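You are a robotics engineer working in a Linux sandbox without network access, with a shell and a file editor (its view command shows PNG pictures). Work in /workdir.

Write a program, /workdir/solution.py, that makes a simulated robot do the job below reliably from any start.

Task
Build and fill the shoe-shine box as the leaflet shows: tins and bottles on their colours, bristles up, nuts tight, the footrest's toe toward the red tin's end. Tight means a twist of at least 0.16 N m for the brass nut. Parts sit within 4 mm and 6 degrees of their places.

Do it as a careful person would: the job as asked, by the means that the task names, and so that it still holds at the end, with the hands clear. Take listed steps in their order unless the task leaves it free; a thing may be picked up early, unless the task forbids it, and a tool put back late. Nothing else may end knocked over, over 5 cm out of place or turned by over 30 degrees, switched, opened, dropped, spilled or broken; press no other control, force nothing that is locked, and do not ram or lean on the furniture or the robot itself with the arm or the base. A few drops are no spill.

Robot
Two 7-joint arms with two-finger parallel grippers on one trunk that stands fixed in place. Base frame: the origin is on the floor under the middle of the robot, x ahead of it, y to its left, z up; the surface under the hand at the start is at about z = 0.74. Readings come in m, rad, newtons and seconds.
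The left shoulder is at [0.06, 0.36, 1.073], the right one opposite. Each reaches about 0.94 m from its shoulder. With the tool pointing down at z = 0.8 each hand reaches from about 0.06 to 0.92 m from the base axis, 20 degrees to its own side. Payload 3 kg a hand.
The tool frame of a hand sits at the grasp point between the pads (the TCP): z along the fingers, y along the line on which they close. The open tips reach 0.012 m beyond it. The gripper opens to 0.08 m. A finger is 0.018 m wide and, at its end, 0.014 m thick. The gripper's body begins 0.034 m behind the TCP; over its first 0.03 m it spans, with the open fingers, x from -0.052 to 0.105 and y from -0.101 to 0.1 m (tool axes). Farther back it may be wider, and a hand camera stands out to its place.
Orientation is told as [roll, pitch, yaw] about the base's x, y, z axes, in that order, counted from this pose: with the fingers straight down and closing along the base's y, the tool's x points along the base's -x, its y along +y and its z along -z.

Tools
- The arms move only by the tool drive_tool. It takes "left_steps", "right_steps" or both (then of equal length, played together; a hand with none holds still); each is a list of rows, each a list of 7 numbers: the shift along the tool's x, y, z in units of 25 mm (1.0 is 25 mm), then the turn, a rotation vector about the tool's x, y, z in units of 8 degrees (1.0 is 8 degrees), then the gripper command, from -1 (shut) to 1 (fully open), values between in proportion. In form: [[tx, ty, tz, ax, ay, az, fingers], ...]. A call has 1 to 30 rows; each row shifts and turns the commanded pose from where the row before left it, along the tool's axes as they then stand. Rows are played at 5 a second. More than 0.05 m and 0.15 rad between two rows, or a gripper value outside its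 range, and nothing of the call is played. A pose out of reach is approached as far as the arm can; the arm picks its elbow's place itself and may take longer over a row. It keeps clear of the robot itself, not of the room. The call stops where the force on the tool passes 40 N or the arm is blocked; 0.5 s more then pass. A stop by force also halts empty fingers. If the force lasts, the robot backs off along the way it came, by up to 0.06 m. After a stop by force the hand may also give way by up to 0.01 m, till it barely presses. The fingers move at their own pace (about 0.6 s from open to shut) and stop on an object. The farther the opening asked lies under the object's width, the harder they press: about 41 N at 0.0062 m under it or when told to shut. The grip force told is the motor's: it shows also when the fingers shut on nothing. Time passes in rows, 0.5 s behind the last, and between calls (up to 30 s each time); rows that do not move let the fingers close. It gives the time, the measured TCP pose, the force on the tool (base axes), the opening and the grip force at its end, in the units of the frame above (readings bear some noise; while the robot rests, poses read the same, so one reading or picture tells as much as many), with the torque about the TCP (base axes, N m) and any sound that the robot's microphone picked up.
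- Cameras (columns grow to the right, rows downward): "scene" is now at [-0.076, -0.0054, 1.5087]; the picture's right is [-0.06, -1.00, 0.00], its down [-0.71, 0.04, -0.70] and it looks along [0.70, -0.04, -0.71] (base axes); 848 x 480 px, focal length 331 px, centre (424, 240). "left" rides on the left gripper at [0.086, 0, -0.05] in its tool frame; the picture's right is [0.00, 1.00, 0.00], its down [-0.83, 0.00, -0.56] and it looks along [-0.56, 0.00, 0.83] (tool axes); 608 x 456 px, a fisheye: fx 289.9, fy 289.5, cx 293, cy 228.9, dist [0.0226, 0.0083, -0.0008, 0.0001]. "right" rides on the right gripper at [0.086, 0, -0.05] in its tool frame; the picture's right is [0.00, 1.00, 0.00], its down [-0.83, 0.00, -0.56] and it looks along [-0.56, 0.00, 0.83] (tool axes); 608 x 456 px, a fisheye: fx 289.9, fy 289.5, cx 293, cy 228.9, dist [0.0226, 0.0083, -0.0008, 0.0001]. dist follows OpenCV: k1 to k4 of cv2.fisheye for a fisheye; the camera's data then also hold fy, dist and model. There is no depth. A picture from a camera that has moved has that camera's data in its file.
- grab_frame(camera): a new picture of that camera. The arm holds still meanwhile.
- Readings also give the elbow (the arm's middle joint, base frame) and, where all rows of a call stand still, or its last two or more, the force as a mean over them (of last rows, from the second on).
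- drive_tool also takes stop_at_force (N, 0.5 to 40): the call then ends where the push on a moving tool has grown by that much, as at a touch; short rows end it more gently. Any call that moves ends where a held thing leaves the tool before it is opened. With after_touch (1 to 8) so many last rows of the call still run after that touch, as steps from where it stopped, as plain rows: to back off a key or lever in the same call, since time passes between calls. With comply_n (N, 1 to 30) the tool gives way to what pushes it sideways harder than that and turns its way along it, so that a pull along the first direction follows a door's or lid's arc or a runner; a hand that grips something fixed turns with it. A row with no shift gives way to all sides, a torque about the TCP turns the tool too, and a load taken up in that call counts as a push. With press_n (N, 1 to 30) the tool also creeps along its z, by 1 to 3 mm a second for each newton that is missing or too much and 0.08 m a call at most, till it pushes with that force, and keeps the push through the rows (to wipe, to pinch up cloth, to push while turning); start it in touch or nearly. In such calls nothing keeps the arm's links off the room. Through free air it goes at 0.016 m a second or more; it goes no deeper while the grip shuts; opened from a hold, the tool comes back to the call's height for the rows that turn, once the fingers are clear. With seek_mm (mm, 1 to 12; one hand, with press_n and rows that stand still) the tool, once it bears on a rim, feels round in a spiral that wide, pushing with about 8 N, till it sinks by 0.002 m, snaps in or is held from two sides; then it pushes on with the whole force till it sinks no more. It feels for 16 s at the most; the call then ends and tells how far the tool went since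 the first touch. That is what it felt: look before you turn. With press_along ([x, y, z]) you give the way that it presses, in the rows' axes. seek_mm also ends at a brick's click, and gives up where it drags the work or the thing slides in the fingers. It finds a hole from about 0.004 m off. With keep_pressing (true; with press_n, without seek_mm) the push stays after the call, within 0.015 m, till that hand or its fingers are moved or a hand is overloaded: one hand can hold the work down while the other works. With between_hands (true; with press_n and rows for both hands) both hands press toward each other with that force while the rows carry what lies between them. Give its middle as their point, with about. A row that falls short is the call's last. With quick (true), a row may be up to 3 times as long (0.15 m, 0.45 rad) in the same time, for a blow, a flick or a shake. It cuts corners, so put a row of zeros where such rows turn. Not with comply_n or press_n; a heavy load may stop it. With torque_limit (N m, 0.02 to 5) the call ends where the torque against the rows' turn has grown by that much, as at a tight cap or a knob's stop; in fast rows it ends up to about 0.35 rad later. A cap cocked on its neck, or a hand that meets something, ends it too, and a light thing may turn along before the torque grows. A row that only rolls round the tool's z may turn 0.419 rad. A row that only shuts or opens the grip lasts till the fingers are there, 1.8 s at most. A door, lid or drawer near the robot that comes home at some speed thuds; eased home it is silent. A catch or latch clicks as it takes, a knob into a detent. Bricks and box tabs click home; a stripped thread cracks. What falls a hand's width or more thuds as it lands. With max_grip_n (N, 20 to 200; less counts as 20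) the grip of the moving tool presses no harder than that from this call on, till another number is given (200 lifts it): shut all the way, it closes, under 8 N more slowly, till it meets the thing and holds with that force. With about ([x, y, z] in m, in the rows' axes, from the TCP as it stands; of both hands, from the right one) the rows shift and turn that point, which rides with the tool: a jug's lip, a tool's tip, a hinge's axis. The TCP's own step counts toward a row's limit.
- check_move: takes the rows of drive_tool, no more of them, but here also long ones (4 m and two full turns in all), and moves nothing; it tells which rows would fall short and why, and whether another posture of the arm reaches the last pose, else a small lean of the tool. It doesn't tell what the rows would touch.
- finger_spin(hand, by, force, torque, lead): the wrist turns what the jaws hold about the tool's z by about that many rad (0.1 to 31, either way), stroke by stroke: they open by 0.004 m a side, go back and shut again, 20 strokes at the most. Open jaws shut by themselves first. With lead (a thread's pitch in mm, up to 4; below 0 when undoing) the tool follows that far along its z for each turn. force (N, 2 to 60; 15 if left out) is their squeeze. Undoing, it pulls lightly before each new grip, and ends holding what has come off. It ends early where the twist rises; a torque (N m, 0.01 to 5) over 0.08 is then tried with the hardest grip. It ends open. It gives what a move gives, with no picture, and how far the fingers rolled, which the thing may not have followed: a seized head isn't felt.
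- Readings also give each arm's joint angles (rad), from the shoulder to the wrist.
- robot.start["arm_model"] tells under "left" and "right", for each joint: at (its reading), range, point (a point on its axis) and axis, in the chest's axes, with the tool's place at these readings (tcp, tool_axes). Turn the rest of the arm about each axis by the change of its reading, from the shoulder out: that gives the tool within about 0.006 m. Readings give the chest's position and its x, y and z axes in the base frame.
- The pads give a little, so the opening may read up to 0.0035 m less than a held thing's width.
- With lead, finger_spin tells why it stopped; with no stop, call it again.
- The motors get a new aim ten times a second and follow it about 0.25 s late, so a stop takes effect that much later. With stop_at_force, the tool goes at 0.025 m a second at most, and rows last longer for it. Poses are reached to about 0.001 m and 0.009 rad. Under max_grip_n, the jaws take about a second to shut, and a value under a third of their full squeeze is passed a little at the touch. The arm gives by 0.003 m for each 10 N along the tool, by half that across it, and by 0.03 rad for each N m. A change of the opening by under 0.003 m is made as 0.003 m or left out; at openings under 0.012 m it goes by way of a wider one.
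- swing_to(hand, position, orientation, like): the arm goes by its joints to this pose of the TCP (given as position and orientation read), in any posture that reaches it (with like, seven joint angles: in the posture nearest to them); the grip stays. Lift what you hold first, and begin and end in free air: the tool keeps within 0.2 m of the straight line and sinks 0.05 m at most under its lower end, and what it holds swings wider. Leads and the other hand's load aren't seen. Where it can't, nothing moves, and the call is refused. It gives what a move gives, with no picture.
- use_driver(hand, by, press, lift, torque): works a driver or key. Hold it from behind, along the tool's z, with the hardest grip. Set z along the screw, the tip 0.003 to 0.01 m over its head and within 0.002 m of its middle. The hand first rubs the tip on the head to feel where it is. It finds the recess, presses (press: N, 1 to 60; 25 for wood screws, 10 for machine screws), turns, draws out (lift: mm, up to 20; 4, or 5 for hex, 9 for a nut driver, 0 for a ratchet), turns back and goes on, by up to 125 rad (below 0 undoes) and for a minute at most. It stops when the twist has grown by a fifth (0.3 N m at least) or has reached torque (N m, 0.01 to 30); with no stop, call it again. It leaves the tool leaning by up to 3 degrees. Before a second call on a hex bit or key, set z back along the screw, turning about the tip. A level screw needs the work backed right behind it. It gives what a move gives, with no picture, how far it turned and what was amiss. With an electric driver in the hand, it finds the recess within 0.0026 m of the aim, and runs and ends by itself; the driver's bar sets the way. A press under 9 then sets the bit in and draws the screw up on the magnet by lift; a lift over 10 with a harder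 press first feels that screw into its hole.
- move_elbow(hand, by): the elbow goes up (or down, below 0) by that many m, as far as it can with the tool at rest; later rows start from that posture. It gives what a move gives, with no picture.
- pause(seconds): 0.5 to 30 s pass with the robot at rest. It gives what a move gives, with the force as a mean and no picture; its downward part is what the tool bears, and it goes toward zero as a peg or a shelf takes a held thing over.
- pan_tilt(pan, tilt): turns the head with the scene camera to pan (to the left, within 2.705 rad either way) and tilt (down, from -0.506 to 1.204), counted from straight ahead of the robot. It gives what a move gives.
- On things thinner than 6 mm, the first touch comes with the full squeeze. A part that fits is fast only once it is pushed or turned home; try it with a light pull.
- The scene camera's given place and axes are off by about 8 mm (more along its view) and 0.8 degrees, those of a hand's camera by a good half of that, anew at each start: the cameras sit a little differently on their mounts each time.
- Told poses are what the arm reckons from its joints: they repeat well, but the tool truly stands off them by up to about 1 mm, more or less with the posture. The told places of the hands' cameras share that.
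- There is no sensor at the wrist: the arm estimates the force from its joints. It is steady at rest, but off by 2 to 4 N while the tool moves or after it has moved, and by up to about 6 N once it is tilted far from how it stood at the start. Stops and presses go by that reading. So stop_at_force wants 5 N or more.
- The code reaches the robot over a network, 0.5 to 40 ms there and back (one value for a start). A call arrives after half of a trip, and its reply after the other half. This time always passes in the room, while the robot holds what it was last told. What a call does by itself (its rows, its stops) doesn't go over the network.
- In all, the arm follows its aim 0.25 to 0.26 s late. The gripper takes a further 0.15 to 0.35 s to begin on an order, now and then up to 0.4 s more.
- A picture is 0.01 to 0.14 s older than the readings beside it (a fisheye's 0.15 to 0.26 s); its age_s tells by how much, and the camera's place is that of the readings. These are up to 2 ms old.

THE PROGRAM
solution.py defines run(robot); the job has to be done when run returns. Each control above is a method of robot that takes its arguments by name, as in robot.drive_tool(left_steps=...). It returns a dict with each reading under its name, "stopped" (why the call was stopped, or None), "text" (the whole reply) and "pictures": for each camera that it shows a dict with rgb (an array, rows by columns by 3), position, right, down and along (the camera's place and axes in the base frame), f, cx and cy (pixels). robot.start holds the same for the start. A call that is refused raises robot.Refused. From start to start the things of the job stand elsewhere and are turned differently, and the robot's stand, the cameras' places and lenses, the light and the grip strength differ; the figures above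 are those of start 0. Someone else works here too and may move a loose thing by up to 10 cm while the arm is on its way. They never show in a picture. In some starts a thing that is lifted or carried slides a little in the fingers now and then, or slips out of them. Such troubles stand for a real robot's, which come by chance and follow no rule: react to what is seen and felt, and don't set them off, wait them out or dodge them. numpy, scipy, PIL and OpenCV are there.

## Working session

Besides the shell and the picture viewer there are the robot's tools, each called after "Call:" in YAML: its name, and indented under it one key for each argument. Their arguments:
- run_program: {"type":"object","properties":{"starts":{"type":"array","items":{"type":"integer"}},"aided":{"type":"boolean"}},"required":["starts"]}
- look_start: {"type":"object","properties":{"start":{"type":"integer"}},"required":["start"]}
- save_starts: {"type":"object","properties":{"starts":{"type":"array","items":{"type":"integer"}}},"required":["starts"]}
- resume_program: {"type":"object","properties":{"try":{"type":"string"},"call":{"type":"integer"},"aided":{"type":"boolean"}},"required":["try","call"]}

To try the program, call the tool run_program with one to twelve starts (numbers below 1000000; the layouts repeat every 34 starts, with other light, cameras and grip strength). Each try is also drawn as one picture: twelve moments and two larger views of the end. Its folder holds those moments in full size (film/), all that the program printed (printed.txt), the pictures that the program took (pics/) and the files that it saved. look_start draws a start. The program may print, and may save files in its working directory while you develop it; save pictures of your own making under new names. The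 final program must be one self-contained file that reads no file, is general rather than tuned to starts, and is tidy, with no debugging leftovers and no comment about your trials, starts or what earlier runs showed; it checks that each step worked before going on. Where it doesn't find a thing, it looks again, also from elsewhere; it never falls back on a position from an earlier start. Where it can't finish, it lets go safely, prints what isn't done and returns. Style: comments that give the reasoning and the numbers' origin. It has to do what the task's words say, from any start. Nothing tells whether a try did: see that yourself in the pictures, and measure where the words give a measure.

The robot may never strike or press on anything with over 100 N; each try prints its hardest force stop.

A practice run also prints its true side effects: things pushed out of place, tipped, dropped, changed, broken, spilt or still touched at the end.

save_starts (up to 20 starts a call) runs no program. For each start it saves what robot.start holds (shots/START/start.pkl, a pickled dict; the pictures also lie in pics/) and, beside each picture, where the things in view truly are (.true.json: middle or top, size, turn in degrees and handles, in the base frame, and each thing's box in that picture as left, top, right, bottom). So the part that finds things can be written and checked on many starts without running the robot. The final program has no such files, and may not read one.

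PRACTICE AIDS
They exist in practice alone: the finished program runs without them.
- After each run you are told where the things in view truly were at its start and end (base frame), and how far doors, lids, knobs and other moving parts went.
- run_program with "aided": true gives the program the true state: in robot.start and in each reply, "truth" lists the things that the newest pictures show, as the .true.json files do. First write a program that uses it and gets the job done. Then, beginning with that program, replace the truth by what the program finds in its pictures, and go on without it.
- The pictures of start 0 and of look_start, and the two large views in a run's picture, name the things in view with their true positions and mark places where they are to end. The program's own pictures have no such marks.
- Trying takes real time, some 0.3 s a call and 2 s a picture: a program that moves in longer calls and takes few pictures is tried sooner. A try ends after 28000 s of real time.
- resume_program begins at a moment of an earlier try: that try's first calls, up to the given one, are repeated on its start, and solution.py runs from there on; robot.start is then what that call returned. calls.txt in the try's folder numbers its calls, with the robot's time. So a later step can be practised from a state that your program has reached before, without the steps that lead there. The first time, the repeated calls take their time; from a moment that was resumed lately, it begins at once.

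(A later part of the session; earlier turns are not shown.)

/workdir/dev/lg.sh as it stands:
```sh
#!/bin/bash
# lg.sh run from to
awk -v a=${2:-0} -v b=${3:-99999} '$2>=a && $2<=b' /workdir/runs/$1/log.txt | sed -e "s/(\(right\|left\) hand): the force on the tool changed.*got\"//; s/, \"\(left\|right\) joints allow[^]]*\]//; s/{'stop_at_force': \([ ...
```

View /workdir/pics/a.png

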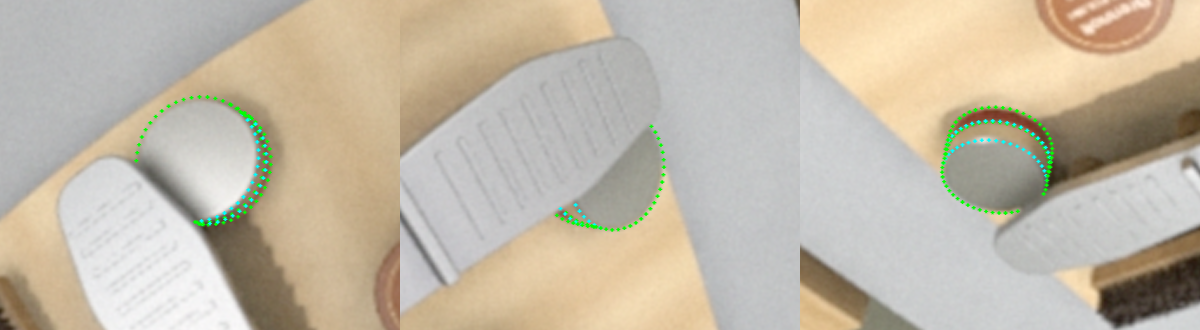

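```bash
cd /workdir/dev; W=190 ./lg.sh 018_start64 100 520 | grep -v " look \|side " | cut -c1-190 | head -120
```

```text
 44 100.7 refit red tin 0.48 d[-0.3 -0.4 0. ] a0.0 err[0.4 -0.1 -0.2] T0 Y-90.0
 44 100.7 refit brown tin 0.63 d[0. -0.6 -0. ] a0.0 err[0.6 -0.3 -0.2] T0 Y-90.0
 44 100.7 refit white bottle 0.67 d[0.2 -0.3 -0.1] a0.4 err[0.4 0.4 -0.1] T90 Y180.0
 44 100.7 refit nut 0.66 d[0.3 -1. 0. ] a0.0 err[0.6 -1.1 0. ] T0 Y156.0
 44 100.7 refit footrest 0.61 d[0.6 0.4 0.7] a0.4 err[1.4 0.1 -1.4] T0 Y-90.0
 48 108.4 set_down right [-37. -73. 0.] t0.0 y75.0 P:red tin
 52 120.1 base [0.2 0.6 0. ] [1.1 -0.4 -0.5]
 54 121.5 base [0.7 -0.7 -0.5] [-0.3 0.2 -0.4]
 54 121.5 hold red tin 2 0.43 [-0.2 0.4 0.8] [-0.2 -1.1 0. ] before err[0.8 -0.6 0.4] after err[0.5 -0.1 -0.4] T0 Y-54.0
 54 121.5 lower right [-36.9 -72.4 -0.1] t0.1 y74.9 0.0070
 57 127.0 * drive_tool F7 row 8 } [-0.3, -0.9, -0.9] 0.0504
 57 127.0 -> 0.0008
 62 131.3 base [0.1 0.4 0.3] [0.5 -0.1 -0.1]
 64 132.8 base [0.6 -0.7 -0.3] [-0.5 0.3 -0.9]
 64 132.8 refit red tin P 0.41 d[-0.3 0.4 -0.7] a0.1 err[0.1 -0.2 -0.9] T0 Y-53.0
 64 132.8 carry brown tin right c0.9 g[0. 0. 21.] l-0 place
 68 144.2 refit brown tin -0.25 d[0. 0. 0.] a0.0 err[15.6 50.7 -0.2] T0 Y-89.0
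 68 144.2 review [-89.4 -303.3 -3.2] 0.1250 0.2100
 78 161.9 base [0.3 0.1 0.3] [0.8 -0.3 0.2]
 78 161.9 refit black tin 0.81 d[0.1 -0.3 0. ] a0.2 err[0.6 -0.1 -0.2] T0 Y-57.0
 78 161.9 refit brown tin -0.33 d[0. 0. 0.] a0.0 err[15.6 50.7 -0.2] T0 Y-89.0
 78 161.9 refit nut 0.78 d[0. 1.3 0. ] a0.0 err[0.6 0.2 0. ] T0 Y156.0
 78 161.9 refit nut 0.69 d[0.3 0.2 0. ] a0.0 err[0.7 0. 0. ] T0 Y107.0
 78 161.9 refit footrest 0.81 d[-1.2 -0.6 0.1] a0.3 err[0.2 -0.5 -1.2] T0 Y-90.0
 78 161.9 found brown tin [-104.5 -353.5 -14. ] t0.1 y-0.2 0.74 err[0.5 0.5 -0.2] T0 Y-89.0
 78 161.9 search took 1 leaflet [159.5 37.5 -21.5] t0.2 y1.4
 78 161.9 carry brown tin right c0.9 g[0. 0. 21.] l-0 place
 81 170.9 refit brown tin 0.63 d[-0.1 -0.2 0. ] a0.1 err[0.5 0.3 -0.2] T0 Y-89.0
 81 170.9 refit nut 0.79 d[-0.1 -0.7 0. ] a0.0 err[0.5 -0.5 0. ] T0 Y156.0
 81 170.9 refit nut 0.69 d[-0.2 -0.9 0. ] a0.0 err[0.5 -0.9 0. ] T0 Y107.0
 81 170.9 refit footrest 0.62 d[0.5 0.2 0.2] a0.3 err[0.6 -0.3 -1. ] T0 Y-90.0
 85 178.4 set_down right [-36.7 0.1 0.2] t0.1 y70.1 P:brown tin
 89 189.7 base [0.2 0.2 -0.1] [0.7 0.7 0.2]
 91 191.0 base [0.3 -0.5 -0.1] [-0.4 0.3 -0.4]
 91 191.0 hold brown tin 2 0.12 [0.7 0.1 -0.2] [-0. -0.4 -0. ] before err[0.4 -1.1 5.5] after err[0.1 -1.6 5.7] T0 Y-54.0
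 91 191.0 lower right [-36.8 0.2 -0.1] t0.1 y70.1 0.0070
 93 194.7 * drive_tool F7 row 6 } [0.6, 0.3, 0.5] 0.0498
 93 194.7 -> 0.0074
 96 196.8 base [0.3 0.5 -0. ] [0.5 0.7 0.3]
 98 198.1 base [0.4 -0.5 -0.1] [-0.3 0.4 -0.4]
 98 198.1 hold brown tin 2 0.16 [1.1 -0.1 -0.9] [0. 0.2 -0. ] before err[0.2 -1.5 5.9] after err[-0. -2.6 6.8] T0 Y-54.0
 98 198.1 lower right [-36.7 0.4 0. ] t0.1 y70.1 0.0070
 102 203.7 * drive_tool F7 row 3 } [1.5, -1.5, -0.4] 0.0498
 103 220.7 * drive_tool SEEK {'stopped': None, 'the right tool went since the first touch': [-0.003, -0.0017, -0.0042]} [-3.3, -10.3, 9.4] 0.0498
 103 220.7 -> 0.0081
 106 222.8 base [-1.7 0.8 -0.1] [0.5 0.6 -4.1]
 108 224.1 base [-1.5 -0.3 -0.1] [-0.3 0.2 -4.8]
 108 224.1 hold brown tin 2 0.18 [0.9 0.1 -0.4] [-0. 0.2 0. ] before err[-0.2 -2.8 6.4] after err[-0.6 -3.6 6.8] T1 Y-53.0
 108 224.1 lower right [-39.2 1.3 -0. ] t0.1 y69.7 0.0070
 116 235.3 * drive_tool F7 row 3 } [-0.8, -2.0, -0.6] 0.0498
 117 242.8 * drive_tool SEEK {'stopped': 'stopped in row 5 (right hand): it sank and bears again, or is held from two sides', 'the right tool went since the first touch': [-0.0008, -0.003, -
 117 242.8 -> 0.0088
 120 244.9 base [-1.9 1.7 0.1] [0.5 0.8 -5.1]
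 122 246.2 base [-1.8 0.8 -0.1] [-0.4 0.2 -5.7]
 122 246.2 hold brown tin 2 0.18 [0.1 -0.2 -0.6] [0. -0.3 -0. ] before err[-0.3 -3.2 7.3] after err[-0.1 -3.3 7.9] T0 Y-54.0
 122 246.2 lower right [-38.3 1.9 0.2] t0.1 y69.6 0.0070
 130 257.4 * drive_tool F7 row 3 } [-1.7, -3.9, 0.0] 0.0498
 131 274.3 * drive_tool SEEK {'stopped': None, 'the right tool went since the first touch': [-0.0031, 0.0022, -0.0038]} [-4.1, -2.7, 6.1] 0.0498
 131 274.3 -> 0.0089
 134 276.5 base [-4.8 5.3 -0.1] [0.9 0.6 -7.1]
 136 277.8 base [-4.6 4.3 -0.3] [-0.4 0.3 -7.7]
 136 277.8 hold brown tin 2 0.18 [0.1 -0.1 0.5] [-0. -0.2 -0. ] before err[-0.7 -3.7 7.9] after err[-0.7 -3.8 7.4] T0 Y-55.0
 136 277.8 lower right [-41.4 6.7 -0.1] t0.1 y69.4 0.0070
 144 289.0 * drive_tool F7 row 3 } [0.6, -0.3, -1.1] 0.0498
 145 306.3 * drive_tool SEEK {'stopped': None, 'the right tool went since the first touch': [-0.0034, 0.0046, -0.0002]} [-2.2, -5.3, 5.8] 0.0498
 145 306.3 -> 0.0087
 148 308.4 base [-5.6 11.5 -0. ] [0.8 0.4 -17.7]
 150 309.7 base [-5.3 10.4 -0.3] [-0.4 0.1 -18.3]
 150 309.7 hold brown tin 2 0.18 [0.3 -0.1 -0.4] [0.1 -0.1 -0. ] before err[-0.1 -3. 7.2] after err[-0.1 -3.4 7.6] T0 Y-54.0
 150 309.7 lower right [-43. 11.7 -0. ] t0.1 y68.3 0.0070
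 153 314.6 * drive_tool F7 row 5 } [0.9, -1.3, -1.4] 0.0498
 154 325.9 * drive_tool SEEK {'stopped': None, 'the right tool went since the first touch': [-0.0048, 0.0075, 0.0]} [-1.7, -3.4, 8.3] 0.0498
 154 325.9 -> 0.0088
 154 325.9 TROUBLE set_down the brown tin does not go down
 156 328.3 set_down right [-104.5 -353.7 -14. ] t0.1 y35.5
 162 348.1 base -
 164 349.3 base [-10.4 17.6 -0.1] [-0.3 0. -27. ]
 164 349.3 hold brown tin 2 0.21 [-1.5 0.3 -0.4] [-0. 0.6 0. ] before err[-1.9 -2.2 7.4] after err[-0.9 -1.1 7.8] T1 Y-88.0
 164 349.3 lower right [-104.5 -353.7 -14. ] t0.1 y35.5 0.0160
 172 361.7 * drive_tool F7 row 8 } [0.3, -1.4, -1.5] 0.0498
 173 363.1 * drive_tool F15 row 4 } [0.0, -2.2, -1.1] 0.0498
 173 363.1 -> 0.0079
 176 365.4 base [-10.6 17.9 0.4] [-0.3 0.2 -27.5]
 178 366.6 base [-10.5 17.7 0. ] [-0.4 0. -27.3]
 178 366.6 hold brown tin 2 0.19 [-0.1 0.3 -0.7] [-0. 0.3 0. ] before err[-0.6 -1. 7.5] after err[-0.8 -0.7 8.2] T0 Y-88.0
 178 366.6 lower right [-104.5 -353.7 -14. ] t0.1 y35.5 0.0160
 186 378.9 * drive_tool F7 row 9 } [0.0, 0.6, -1.5] 0.0498
 187 380.4 * drive_tool F15 row 5 } [-0.4, 0.6, -1.9] 0.0498
 187 380.4 -> 0.0088
 190 382.7 base [-10.8 18.2 0.4] [-0.3 0.2 -28. ]
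 192 383.9 base [-10.6 17.7 0.1] [-0.4 0.1 -27.4]
 192 383.9 hold brown tin 2 0.24 [0.5 0. -2.1] [-0. -0. 0.] before err[-0.8 -0.3 8.5] after err[-1.3 -0.6 10.5] T0 Y-88.0
 192 383.9 lower right [-104.9 -353.2 -14. ] t0.1 y35.5 0.0160
 200 396.4 * drive_tool F7 row 8 } [0.4, -0.2, 0.6] 0.0498
 201 397.9 * drive_tool F15 row 5 } [0.5, 0.6, 0.4] 0.0498
 201 397.9 -> 0.0106
 204 400.2 base [-10.6 18.3 0.4] [-0.3 0.2 -28. ]
 206 401.4 base [-10.5 17.7 0.1] [-0.4 0.1 -27.4]
 206 401.4 hold brown tin 2 0.28 [0.2 0.1 -0.1] [-0. 0.3 0. ] before err[-1.1 -0.7 10.2] after err[-1.3 -0.8 10.3] T0 Y-88.0
 206 401.4 lower right [-104.2 -354.1 -14. ] t0.1 y35.5 0.0160
 214 413.2 * drive_tool F7 row 7 } [1.2, 0.4, 0.9] 0.0498
 215 414.6 * drive_tool F15 row 4 } [1.1, 0.1, 0.7] 0.0498
 215 414.6 -> 0.0111
 218 416.9 base [-10.6 18.5 0.4] [-0.3 0.2 -28.2]
 220 418.1 base [-10.5 17.7 0.1] [-0.4 0.1 -27.5]
 220 418.1 hold brown tin 2 0.24 [0. 0.1 -0.1] [0. 0. 0.] before err[-0.9 -0.7 10.2] after err[-0.9 -0.7 10.2] T0 Y-88.0
 220 418.1 lower right [-103.7 -353.1 -14. ] t0.1 y35.5 0.0160
 224 424.5 * drive_tool F7 row 7 } [0.3, 0.9, -0.7] 0.0498
 225 426.0 * drive_tool F15 row 5 } [-0.2, 0.5, 0.9] 0.0498
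 225 426.0 -> 0.0110
 228 428.3 base [-10.6 18.7 0.4] [-0.3 0.2 -28.5]
 230 429.5 base [-10.5 17.7 0.2] [-0.4 0.1 -27.7]
 230 429.5 hold brown tin 2 0.24 [-0.3 -0.1 -0. ] [-0. 0.1 -0. ] before err[-1.3 -0.7 10.4] after err[-1. -0.6 10.5] T0 Y-89.0
 230 429.5 lower right [-105.3 -354.2 -14. ] t0.1 y35.5 0.0160
 238 441.6 * drive_tool F7 row 8 } [-0.4, 0.0, -0.2] 0.0498
 239 442.9 * drive_tool F15 row 4 } [-0.3, 0.1, -0.6] 0.0498
 239 442.9 -> 0.0109
 239 442.9 TROUBLE set_down the brown tin does not go down
 239 442.9 TROUBLE carry the brown tin does not go down
 239 442.9 recover
```

```bash
cd /workdir/dev; ls; wc -l src/*; cat build.sh; cat x3.py; cat lg.sh; ls /workdir
```

```text
b0.pkl
b1.pkl
build.sh
cal.pkl
cal0.py
cal_old.pkl
cols.pkl
d0.npy
e1.py
e2.py
e3.py
e4.py
e5.py
e6.py
explib.py
lay.py
lg.sh
lib.py
m1.py
m2.py
q7.pkl
s_007_start12.pkl
s_007_start6.pkl
s_009_start0.pkl
s_009_start10.pkl
s_009_start17.pkl
s_009_start18.pkl
s_009_start23.pkl
s_009_start24.pkl
s_009_start25.pkl
s_009_start7.pkl
s_010_start16.pkl
s_010_start2.pkl
s_010_start22.pkl
s_010_start30.pkl
s_010_start33.pkl
s_010_start9.pkl
src
src_013
src_014
t1.py
t10.py
t11.py
t12.py
t13.py
t14.py
t15.py
t16.py
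t17.py
t18.py
t19.py
t2.py
t20.py
t21.py
t22.py
t23.py
t24.py
t25.py
t26.py
t27.py
t28.py
t29.py
t3.py
t30.py
t31.py
t32.py
t33.py
t34.py
t4.py
t5.py
t6.py
t7.py
t8.py
t9.py
up.py
ups.py
vis0.py
x1.py
x2.py
x3.py
x4.py
x5.py
     9 src/00_head.py
   223 src/10_geom.py
   109 src/20_shapes.py
   203 src/30_vision.py
    66 src/35_base.py
    94 src/40_world.py
   136 src/45_find.py
   209 src/47_scene.py
   219 src/50_arm.py
   287 src/60_plan.py
    86 src/65_places.py
   424 src/70_job.py
  2065 total
#!/bin/bash
# build.sh [extra files appended]
cd /workdir/dev
python3 - "$@" <<'PY'
import sys,glob
parts=[open(f).read().strip('\n') for f in sorted(glob.glob('src/[0-8]*.py'))+sys.argv[1:]]
open('/workdir/solution.py','w').write('\n\n\n'.join(parts)+'\n')
PY
python3 -m py_compile /workdir/solution.py; wc -l /workdir/solution.py
import pickle,time,traceback
np.set_printoptions(suppress=True,precision=1,linewidth=200)
NAMES={'small black polish tin':'black tin','small brown polish tin':'brown tin','small red polish tin':'red tin','white lotion bottle':'white bottle','blue lotion bottle':'blue bottle','round dauber':'dauber','buffing brush':'brush','bridge board':'bridge','cast footrest':'footrest','brass nut':'nut','pale divider':'divider','side board':'side board','end board':'end board'}
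MAXT,MAXTROUBLE=2400,7
class Enough(BaseException): pass
D=dict(trouble=0,depth=0,t=0,n=0,calls=0,truth=None,job=None,tag='')
def log(*a):
    with open('log.txt','a') as f: print('%4d %6.1f'%(D['calls'],D['t']),' '*D['depth'],*a,file=f)
def ps(T): return '-' if T is None else '%s t%.1f y%.1f'%(T[:3,3]*1000,tilt(T)/DEG,heading(T[:2,0])/DEG)
def brief(a):
    if isinstance(a,Thing): return a.kind
    if isinstance(a,Place): return 'P:'+a.kind
    if isinstance(a,Arm): return a.side
    if isinstance(a,Leg): return '%s c%.1f g%s l%.0f %s'%(a.arm.side,a.cost,a.grasp.pose[:3,3]*1000,np.arctan2(-a.grasp.pose[0,2],-a.grasp.pose[2,2])/DEG,'place' if a.place else 'via '+ps(a.goal))
    if isinstance(a,np.ndarray): return ps(a) if a.shape==(4,4) else str(a*1000)
    if isinstance(a,list): return '[%s]'%','.join(brief(b) for b in a) if a and not isinstance(a[0],View) else ''
    if isinstance(a,float): return '%.4f'%a
    return '' if isinstance(a,Grasp) else str(a)
def wrap(cls,name,ret=False):
    f=getattr(cls,name)
    def g(self,*a,**k):
        log(name,*[brief(b) for b in a]); D['trouble']+=name in('recover','hunt'); D['depth']+=1; D['tag']=name
        try: r=f(self,*a,**k)
        except Trouble as e: log('TROUBLE',name,str(e)[:300]); raise
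        finally: D['depth']-=1
        if ret: log(' ->',brief(r))
        return r
    setattr(cls,name,g)
for n in 'review hunt carry set_down spin tighten recover'.split(): wrap(Job,n)
for n in 'lower'.split(): wrap(Job,n,True)
def terr(th):
    j=D['job']
    if not D['truth'] or th.pose is None or 'B' not in D: return ''
    c=[(carry(inverse(D['B']),t['centre']),t) for t in D['truth'] if NAMES.get(t['name'])==th.kind]
    if not c: return 'unseen'
    q,t=min(c,key=lambda e:np.linalg.norm(e[0]-th.centre)); return 'err%s T%s Y%s'%((th.centre-q)*1000,t.get('tilt'),t.get('yaw'))
class Spy:
    def __init__(s,r): s.r=r; s.start=r.start; s.Refused=r.Refused
    def __getattr__(s,name):
        def g(**k):
            r=getattr(s.r,name)(**k); D['calls']+=1; D['t']=r.get('time',D['t'])
            if D['t']>MAXT or D['trouble']>MAXTROUBLE: raise Enough()
            if name=='grab_frame' and r.get('truth'):
                D['truth']=r['truth']; c=[t for t in r['truth'] if t['name']=='bridge board']
                if c and 'B' not in D: D['B']=shift(c[0]['centre'][0]+.16,c[0]['centre'][1],.766)
            if name=='move_elbow': log('elbow',k['hand'])
            elif r.get('stopped') or r.get('heard') or name=='finger_spin' or 'seek_mm' in k or any('out of reach' in a for a in r):
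                h='left' if 'left_steps' in k or k.get('hand')=='left' else 'right'
                log('  *',name,{a:b for a,b in k.items() if not a.endswith('steps')},{a:b for a,b in r.items() if not a.startswith(('left_','right_','chest','truth','pictures','text','head','time'))},r.get(h+'_wrist_force'),r.get(h+'_finger_gap'))
            return r
        return g
_look=Arm.look
def look(a):
    v=_look(a); D['n']+=1; sc=D['job'].scene
    ok,jpg=cv2.imencode('.png',v.rgb.astype(np.uint8))
    pickle.dump(dict(view={k:w for k,w in v.__dict__.items() if k not in('smooth','slopes','in_front','rgb')}|dict(mount=v.mount.copy()),png=jpg,tool=a.pose,gap=a.gap,things=[(t.kind,t.pose,bool(t.place)) for t in sc.things],base=sc.base.pose,leaflet=sc.leaflet.pose,hold=a.hold if a.load else None,load=a.load and sc.things.index(a.load),truth=D['truth'],B=D.get('B'),box=a.box),open('v_%03d.pkl'%D['n'],'wb'))
    log('look',D['n'],a.side,'gap %.1f'%(a.gap*1000),'q7 %.0f'%(a.read('joint angles')[6]/DEG),'model %.0f bend %.0f'%(a.sign*a.posture(a.pose)[1]/DEG,a.posture(a.pose)[2]/DEG),'q56',np.round(np.array(a.read('joint angles'))[4:6]/DEG),'miss %.1f %.1f'%(apart(a.pose,a.aim)[0]*1000,apart(a.pose,a.aim)[1]/DEG)); return v
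Arm.look=look
_refit=Scene.refit
def refit(s,th,views,wide=False):
    old=th.pose; r=_refit(s,th,views,wide)
    log('refit',th.kind,'P' if th.place else '','None' if r is None else '%.2f d%s a%.1f'%(r,(th.centre-carry(old,th.shape.centre))*1000,apart(old,th.pose)[1]/DEG),terr(th) if r else ''); return r
Scene.refit=refit
_track=Scene.base_in
def track(s,views):
    r=_track(s,views); log('base',*(['-'] if r is None else [r[:3,3]*1000,rotation_vector(r)/DEG*10])); return r
Scene.base_in=track
_search=Scene.search
def search(s,things,views,region):
    t0=time.time(); _search(s,things,views,region)
    for t in things: log('found',t.kind,ps(t.pose),'' if t.pose is None else '%.2f'%likeness(views,t.shape,t.pose,s.others(t))[0],terr(t))
    if things: log('search took %.0f'%(time.time()-t0),'leaflet',ps(s.leaflet.pose))
Scene.search=search
_hold=Scene.fit_held
def hold(s,th,tool,views):
    P=th.pose; e=terr(th); r=_hold(s,th,tool,views); d=inverse(tool)@th.pose@inverse(P)@tool
    log('hold',th.kind,'%d %.2f'%(len(views),r),d[:3,3]*1000,rotation_vector(d)/DEG,'before',e.split('T')[0],'after',terr(th)); return r
Scene.fit_held=hold
_side=side_view
def side_view(a,sc):
    t0=time.time(); w=_side(a,sc); log('side','%.1fs'%(time.time()-t0),ps(w)); return w
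wrap(Arm,'unwind')
_travel=Job.travel
def travel(j,a,g):
    r=_travel(j,a,g)
    if not r: log('NOTRAVEL',a.side,ps(g),ps(a.pose),np.round(np.array(a.read('joint angles'))/DEG))
    return r
Job.travel=travel
_cal=Job.calibrate_arm
def cal(j,a,g):
    r=_cal(j,a,g); log('calibrated',a.side,a.box[:3,3]*1000,a.mount[:3,3]*1000,a.gain*100); return r
Job.calibrate_arm=cal
_init=Job.__init__
def init(j,robot):
    D['job']=j; _init(j,Spy(robot))
Job.__init__=init
_run=run
def run(robot):
    try: _run(robot)
    except Enough: log('ENOUGH'); print('cut short')
    except Exception: log(traceback.format_exc()); raise
    sc=D['job'].scene; log('END',[(p.kind,p.tries) for p in sc.places if p.tries>1],[p.kind for p in sc.places if not p.is_done(sc)])
#!/bin/bash
# lg.sh run from to
awk -v a=${2:-0} -v b=${3:-99999} '$2>=a && $2<=b' /workdir/runs/$1/log.txt | sed -e "s/(\(right\|left\) hand): the force on the tool changed.*got\"//; s/, \"\(left\|right\) joints allow[^]]*\]//; s/{'stop_at_force': \([0-9]*\)} {'stopped': \"stopped in/F\1/; s/{'hand.*'force': 20}//; s/{'press_n[^}]*}/SEEK/; s/the twist at the wrist rose to the torque asked for/TWIST/; s/; the commanded pose is now the measured one//g; s/, 'stopped in row[^}]*}/}/; s/  */ /g; s/\[ /[/g" | cut -c1-${W:-170}
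__pycache__
dev
pics
runs
shots
solution.py
start0
```

```bash
cd /workdir/dev; cat src/00_head.py src/10_geom.py src/20_shapes.py
```

```text
import functools
import itertools

import cv2
import numpy as np
from scipy.ndimage import maximum_filter
from scipy.optimize import least_squares
from scipy.spatial import cKDTree
from scipy.spatial.transform import Rotation
# ---------------------------------------------------------------------------
# Poses are 4 x 4 matrices, lengths are metres unless they say mm.
# ---------------------------------------------------------------------------

MM = 0.001
DEG = np.pi / 180
UP = np.array([0.0, 0.0, 1.0])


def frame(position=(0, 0, 0), turn=(0, 0, 0)):
    """A pose from a position and a rotation vector."""
    T = np.eye(4)
    T[:3, :3] = cv2.Rodrigues(np.array(turn, float))[0]
    T[:3, 3] = position
    return T


def shift(x=0.0, y=0.0, z=0.0):
    return frame((x, y, z))


def turn(x=0.0, y=0.0, z=0.0):
    return frame(turn=(x, y, z))


def inverse(T):
    out = np.eye(4)
    out[:3, :3] = T[:3, :3].T
    out[:3, 3] = -T[:3, 3] @ T[:3, :3]
    return out


def carry(T, points):
    return np.asarray(points) @ T[:3, :3].T + T[:3, 3]


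def rotation_vector(T):
    return Rotation.from_matrix(T[:3, :3]).as_rotvec()


def nudged(T, move=(0, 0, 0), spin=(0, 0, 0), about=None):
    """T turned about a point (its own origin if none) and moved, both in the outer axes."""
    about = T[:3, 3] if about is None else np.asarray(about)
    return frame(about + move, spin) @ frame(-about) @ T


def between(A, B, share):
    """The pose that lies this share of the way from A to B."""
    return nudged(A, share * (B[:3, 3] - A[:3, 3]), share * rotation_vector(B @ inverse(A)))


def apart(A, B):
    """Distance and angle between two poses."""
    return np.linalg.norm(A[:3, 3] - B[:3, 3]), np.linalg.norm(rotation_vector(A @ inverse(B)))


def unit(v):
    return v / (np.linalg.norm(v, axis=-1, keepdims=True) + 1e-12)


def heading(v):
    return np.arctan2(v[1], v[0])


def tilt(T):
    """Angle between a thing's z axis and the vertical."""
    return np.arccos(np.clip(T[2, 2], -1, 1))


def wrapped(angle):
    return (angle + np.pi) % (2 * np.pi) - np.pi


# ---------------------------------------------------------------------------
# Shapes: every thing is a few convex solids. The same shape serves to find
# the thing in pictures, to tell what it hides and to keep the hands off it.
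# ---------------------------------------------------------------------------

EDGE_STEP = 3 * MM   # spacing of the points on edges, about 6 px in a close picture
SKIN_STEP = 5 * MM   # spacing of the points on faces, well under a finger's thickness


def spread(a, b, step):
    """Evenly spaced points between a and b, without the ends."""
    n = max(1, int(round(np.linalg.norm(b - a) / step)))
    return a + (b - a) * ((np.arange(n) + 0.5) / n)[:, None]


class Solid:
    """A convex body between two level outlines (mm, anticlockwise).

    rims tells whether the lower and the upper outline show as edges; they do not where the solid
    merges into another of the same colour. A solid that is not hiding only adds its edges: a
    painted disc, a hole's mouth or a low ring.
    """

    def __init__(self, low, high, z0, z1, colour=None, rims=(True, True), hiding=True):
        n = len(low)
        low = np.c_[low, np.full(n, z0)] * MM
        high = np.c_[high, np.full(n, z1)] * MM
        after = np.roll(np.arange(n), -1)
        sides = unit(np.cross(low[after] - low, high - low + UP * 1e-9))
        self.normals = np.vstack([sides, -UP, UP])
        self.offsets = np.r_[np.sum(sides * low, 1), -z0 * MM, z1 * MM]
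        self.corners = np.vstack([low, high])
        self.colour, self.hiding = colour, hiding

        lines = [(high[i], high[after[i]], i, n + 1, rims[1]) for i in range(n)]
        if z1 > z0:
            lines += [(low[i], low[after[i]], i, n, rims[0]) for i in range(n)]
            lines += [(low[i], high[i], (i - 1) % n, i, sides[i - 1] @ sides[i] < 0.75) for i in range(n)]
        # One row for each edge point: place, direction, the normals of its two faces, crease or not.
        self.edges = np.array([[*point, *unit(b - a), *self.normals[f if z1 > z0 else g], *self.normals[g], crease]
                               for a, b, f, g, crease in lines for point in spread(a, b, EDGE_STEP)])

        # One row for each skin point: place, normal.
        skin = []
        stride = max(1, int(SKIN_STEP / np.linalg.norm(low[after] - low, axis=1).max()))
        for i in range(0, n, stride):
            m = max(1, int(round(np.linalg.norm(low[after[i]] - low[i]) / SKIN_STEP)))
            for share in (np.arange(m) + 0.5) / m:
                ends = [ring[i] + share * (ring[after[i]] - ring[i]) for ring in (low, high)]
                skin += [[*point, *sides[i]] for point in spread(*ends, SKIN_STEP)]
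        for ring, normal in ((low, -UP), (high, UP)):
            (x0, y0, z), (x1, y1, _) = ring.min(0), ring.max(0)
            grid = np.array([[x, y, z] for x in spread(np.r_[x0], np.r_[x1], SKIN_STEP)[:, 0]
                             for y in spread(np.r_[y0], np.r_[y1], SKIN_STEP)[:, 0]])
            inside = (grid @ sides.T <= self.offsets[:n]).all(1)
            skin += [[*point, *normal] for point in grid[inside]]
        self.skin = np.array(skin)

    def depth(self, points):
        """How far the points lie inside (negative outside), by the nearest face."""
        return (self.offsets - points @ self.normals.T).min(-1)

    def hides(self, points, eye, grow):
        """Which of the points the solid, grown by so much, hides from the eye."""
        near = points @ self.normals.T - self.offsets - grow
        far = self.normals @ eye - self.offsets - grow
        with np.errstate(divide='ignore', invalid='ignore'):
            crossing = near / (near - far)
        enter = np.where(near > 0, np.where(far > 0, np.inf, crossing), 0).max(1)
        leave = np.where((near <= 0) & (far > 0), crossing, 1).min(1)
        return enter < leave


def circle(radius, x=0.0, y=0.0):
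    n = int(np.clip(4 * round(radius / 2), 16, 48))
    angles = np.arange(n) * 2 * np.pi / n
    # The polygon is given the circle's mean radius.
    return np.c_[np.cos(angles), np.sin(angles)] * radius * (1 + (np.pi / n) ** 2 / 3) + (x, y)


def oblong(x0, x1, y0, y1):
    (x0, x1), (y0, y1) = sorted((x0, x1)), sorted((y0, y1))
    return np.array([[x0, y0], [x1, y0], [x1, y1], [x0, y1]], float)


def block(x0, x1, y0, y1, z0, z1, colour=None, **more):
    outline = oblong(x0, x1, y0, y1)
    return Solid(outline, outline, z0, z1, colour, **more)


def rod(radius, z0, z1, colour=None, x=0.0, y=0.0, top=None, **more):
    outline = circle(radius, x, y)
    return Solid(outline, (outline - (x, y)) * (top or radius) / radius + (x, y), z0, z1, colour, **more)


def disc(radius, z, x=0.0, y=0.0, colour=None):
    return rod(radius, z, z, colour, x, y, hiding=False)


class Shape:
    def __init__(self, *solids):
        self.solids = solids
        self.bodies = [s for s in solids if s.hiding]
        self.edges = np.vstack([s.edges for s in solids])
        self.corners = np.vstack([s.corners for s in solids])
        self.low, self.high = self.corners.min(0), self.corners.max(0)
        self.centre = (self.low + self.high) / 2
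        self.radius = np.linalg.norm(self.corners - self.centre, axis=1).max()
        skin = np.vstack([s.skin for s in solids])
        colours = np.concatenate([[s.colour or ''] * len(s.skin) for s in solids])
        outside = self.depth(skin[:, :3] + 0.3 * MM * skin[:, 3:]) < 0
        self.skin, self.colours = skin[outside], colours[outside]
        self.points = np.vstack([self.skin[:, :3], self.corners])

    def depth(self, points):
        return np.max([s.depth(points) for s in self.bodies] + [np.full(points.shape[:-1], -1.0)], 0)

    def hides(self, points, eye, grow):
        hidden = np.zeros(len(points), bool)
        sight = points - eye
        for solid in self.bodies:
            # Only lines of sight that pass the solid's bounding ball need the full test.
            centre = solid.corners.mean(0)
            reach = np.linalg.norm(solid.corners - centre, axis=1).max() + 2 * abs(grow)
            share = np.clip(sight @ (centre - eye) / np.sum(sight * sight, 1), 0, 1)
            close = ~hidden & (np.linalg.norm(eye + share[:, None] * sight - centre, axis=1) < reach)
            if close.any():
                hidden[close] = solid.hides(points[close], eye, grow)
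        return hidden

    def outline(self, eye):
        """The edge points that the eye sees: places, directions, and which lie on a silhouette."""
        e = self.edges
        sight = unit(eye - e[:, :3])
        one, other = np.sum(e[:, 6:9] * sight, 1), np.sum(e[:, 9:12] * sight, 1)
        silhouette = (one > 0) != (other > 0)
        chosen = np.flatnonzero(silhouette | ((e[:, 12] > 0) & (one > 0) & (other > 0)))
        # Where a solid merges into the next, a line of sight just past its rim meets that one: no edge shows.
        aside = unit(np.cross(e[chosen, 3:6], sight[chosen]))
        aside *= np.sign(np.sum(aside * (e[chosen, 6:9] + e[chosen, 9:12]), 1))[:, None]
        chosen = chosen[(e[chosen, 12] > 0) | (self.depth(e[chosen, :3] + 0.3 * MM * aside - 1.5 * MM * sight[chosen]) < 0)]
        chosen = chosen[~self.hides(e[chosen, :3] + 0.6 * MM * sight[chosen], eye, -0.1 * MM)]
        return e[chosen, :3], e[chosen, 3:6], silhouette[chosen]

    def faces(self, eye):
        """The skin points that the eye sees squarely enough, and their colours."""
        sight = unit(eye - self.skin[:, :3])
        chosen = np.flatnonzero((np.sum(self.skin[:, 3:] * sight, 1) > 0.3) & (self.colours != ''))
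        chosen = chosen[~self.hides(self.skin[chosen, :3] + 0.6 * MM * sight[chosen], eye, -0.1 * MM)]
        return self.skin[chosen, :3], self.colours[chosen]
# ---------------------------------------------------------------------------
# The kit. All sizes are in mm and were measured in close pictures of the parts.
# A part's origin is the middle of the face that it stands on in the box.
# ---------------------------------------------------------------------------


def tin(colour):
    return Shape(rod(25, 0, 12, 'metal'), rod(25.75, 12, 21.5, colour))


def bottle(colour):
    return Shape(rod(13.8, 0, 52.5, colour), rod(13.8, 52.5, 60.5, colour, top=9.5, rims=(False, False)),
                 rod(10.8, 60.5, 76.7, 'black'))


def plank(length, thickness, height, colour, *more):
    return Shape(block(-length / 2, length / 2, -thickness / 2, thickness / 2, 0, height, colour), *more)


STUD_Y, STUD_TOP, END_HEIGHT, BRIDGE_HEIGHT, PEG_X, PEG_LENGTH = 128, 138, 110, 14, 30, 12
SOLE = np.array([(77.4, 7.7), (72.4, 16), (62.6, 19.1), (30.9, 26), (22, 25.8), (-70, 18.6), (-74, 11.8)])
SOLE = np.vstack([SOLE, SOLE[::-1] * (1, -1)])

SHAPES = {
    'black tin': tin('black'), 'brown tin': tin('brown'), 'red tin': tin('red'),
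    'blue bottle': bottle('blue'), 'white bottle': bottle('white'),
    'dauber': Shape(rod(10.8, 0, 8.5, 'felt'), rod(11, 8.5, 12.2, 'beech', rims=(True, False)),
                    rod(11, 12.2, 22.8, 'beech', top=7.2, rims=(False, False)),
                    rod(7.2, 22.8, 56.4, 'beech', top=7.8, rims=(False, True))),
    'brush': Shape(block(-41, 41, -13.6, 13.6, 0, 13.5, 'beech', rims=(True, False)),
                   Solid(oblong(-36.4, 36.4, -10.7, 10.7), oblong(-37.2, 37.2, -11.3, 11.3), 13.5, 32.4, 'black')),
    'nut': Shape(rod(8.4, 0, 5.5, 'brass'), rod(12.95, 5.5, 16, 'brass'), disc(2.8, 16)),
    'divider': plank(232.7, 5.7, 31, 'beech'),
    'side board': plank(229.3, 5.7, 42, 'walnut'),
    'end board': plank(132, 11.7, END_HEIGHT, 'walnut', rod(2.8, END_HEIGHT, STUD_TOP, 'steel')),
    'bridge': plank(286, 36, BRIDGE_HEIGHT, 'walnut', *[disc(radius, BRIDGE_HEIGHT, end * x) for end in (-1, 1)
                                                         for radius, x in ((3.4, STUD_Y), (4.1, PEG_X))]),
    # The toe points along x. The pegs reach below the origin, into the bridge.
    'footrest': Shape(rod(3.6, -PEG_LENGTH, 0, 'steel', PEG_X), rod(3.6, -PEG_LENGTH, 0, 'steel', -PEG_X),
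                      block(-37.2, 37.2, -7.5, 7.5, 0, 18.4, 'steel'), Solid(SOLE, SOLE, 18.4, 25.4, 'steel'),
                      block(-35.3, -30.8, -19.2, 19.2, 25.4, 33.4, 'steel')),
}

# The box's axes: origin in the middle of the base's top, y along the box, the tins' row at -x.
SEATS = {'black tin': (-37, 73), 'brown tin': (-37, 0), 'red tin': (-37, -73),
         'white bottle': (41, 88), 'blue bottle': (41, 42), 'dauber': (41, -1), 'brush': (37, -66.5)}
RING_HEIGHT, FRAME_HEIGHT, FORK_HEIGHT, POST_HEIGHT = 6.3, 7, 16, 42


def base_shape():
    solids = [block(-92.4, 92.4, -144.2, 144.2, -14, 0, 'walnut')]
    for name, paint, colour in (('black tin', 23, 'black'), ('brown tin', 23, 'brown'), ('red tin', 23, 'red'),
                                ('white bottle', 11, 'white'), ('blue bottle', 11, 'blue'), ('dauber', 8, 'felt')):
        x, y = SEATS[name]
        solids += [rod(paint + 7.4, 0, RING_HEIGHT, None, x, y, hiding=False), disc(paint + 5, RING_HEIGHT, x, y),
                   disc(paint, 0.6, x, y, colour)]
    x, y = SEATS['brush']
    for end in (-1, 1):
        solids += [block(x - 18, x + 18, y + end * 42.7, y + end * 45.3, 0, FRAME_HEIGHT),
                   block(-7.4, 7.4, end * 117.6, end * 120.8, 0, FORK_HEIGHT)]
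        for side in (-1, 1):
            solids += [block(x + side * 15.4, x + side * 18, y + end * 14.3, y + end * 42.7, 0, FRAME_HEIGHT),
                       block(side * 3.8, side * 7.4, end * 105.2, end * 117.6, 0, FORK_HEIGHT)]
            # A corner post, and the cheeks of its slots for a side board and an end board.
            solids += [block(side * x0, side * x1, end * y0, end * y1, 0, POST_HEIGHT) for x0, x1, y0, y1 in
                       ((67.1, 84.9, 117, 138.9), (67.1, 72.6, 109.1, 117), (79.4, 84.9, 109.1, 117),
                        (59.1, 67.1, 117, 121.4), (59.1, 67.1, 134.5, 138.9))]
    return Shape(*solids)


BASE = base_shape()

# Each material from shade over plain light to glare, as a camera gives it once its colours are
# scaled so that the work board reads BOARD_COLOUR. Shade is warm, as its light comes off the board.
BOARD_COLOUR = np.array([185, 150, 105])
COLOURS = {
    'black': [(30, 24, 18), (41, 31, 19), (56, 52, 47), (80, 73, 69), (112, 107, 100)],
    'brown': [(55, 28, 13), (102, 66, 43), (129, 73, 38), (149, 96, 68), (180, 140, 118), (235, 212, 200)],
    'red': [(88, 26, 19), (118, 43, 33), (150, 35, 28), (150, 55, 44), (174, 68, 62), (196, 120, 107), (240, 190, 185)],
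    'blue': [(43, 47, 55), (43, 53, 72), (50, 72, 112), (80, 103, 145), (119, 101, 77)],
    'white': [(94, 78, 55), (125, 108, 84), (164, 151, 131), (225, 220, 210)],
    'felt': [(75, 58, 36), (92, 84, 68), (130, 120, 102), (175, 165, 148)],
    'beech': [(70, 50, 28), (95, 66, 34), (130, 94, 54), (198, 154, 98), (205, 168, 120)],
    'walnut': [(50, 30, 17), (75, 43, 22), (110, 66, 42), (143, 92, 65), (160, 122, 102)],
    'brass': [(116, 75, 19), (150, 110, 35), (200, 160, 45), (184, 145, 69), (235, 220, 120)],
    'steel': [(87, 83, 79), (135, 124, 108), (147, 143, 137), (215, 212, 208)],
    'metal': [(78, 60, 37), (108, 84, 54), (90, 86, 80), (170, 165, 158)],
    'board': [(126, 99, 68), (160, 130, 92), (188, 151, 104), (204, 168, 121)],
    'table': [(114, 111, 105), (157, 155, 150), (175, 173, 168)],
}


def hand_blocks(opening):
    """The hand as blocks in the tool's axes (x0, x1, y0, y1, z0, z1), from the robot's description and pictures of it."""
    g = opening / 2 / MM
    finger = [(-9, 9, g, g + 14, -8, 12), (-10, 10, g + 2, g + 20, -18, -5), (-10.5, 10.5, g + 6, g + 26, -34, -14)]
    return np.array(finger + [(x0, x1, -y1, -y0, z0, z1) for x0, x1, y0, y1, z0, z1 in finger] + [
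        (-22, 22, -101, 101, -105, -34),     # body
        (-52, -22, -17, 17, -82, -42),       # plug
        (66, 107, -19, 19, -82, -43),        # camera
        (22, 82, -19, 19, -100, -66),        # its strut
        (-46, 95, -46, 46, -165, -105),      # last link with its nose
        (-50, 50, -50, 50, -260, -165)])     # wrist


@functools.cache
def hand_shape(millimetres, whole=False):
    """The hand at an opening: all of it, or the part that its own camera sees."""
    return Shape(*[block(*sides) for sides in hand_blocks(millimetres * MM)[:None if whole else 7]])
```

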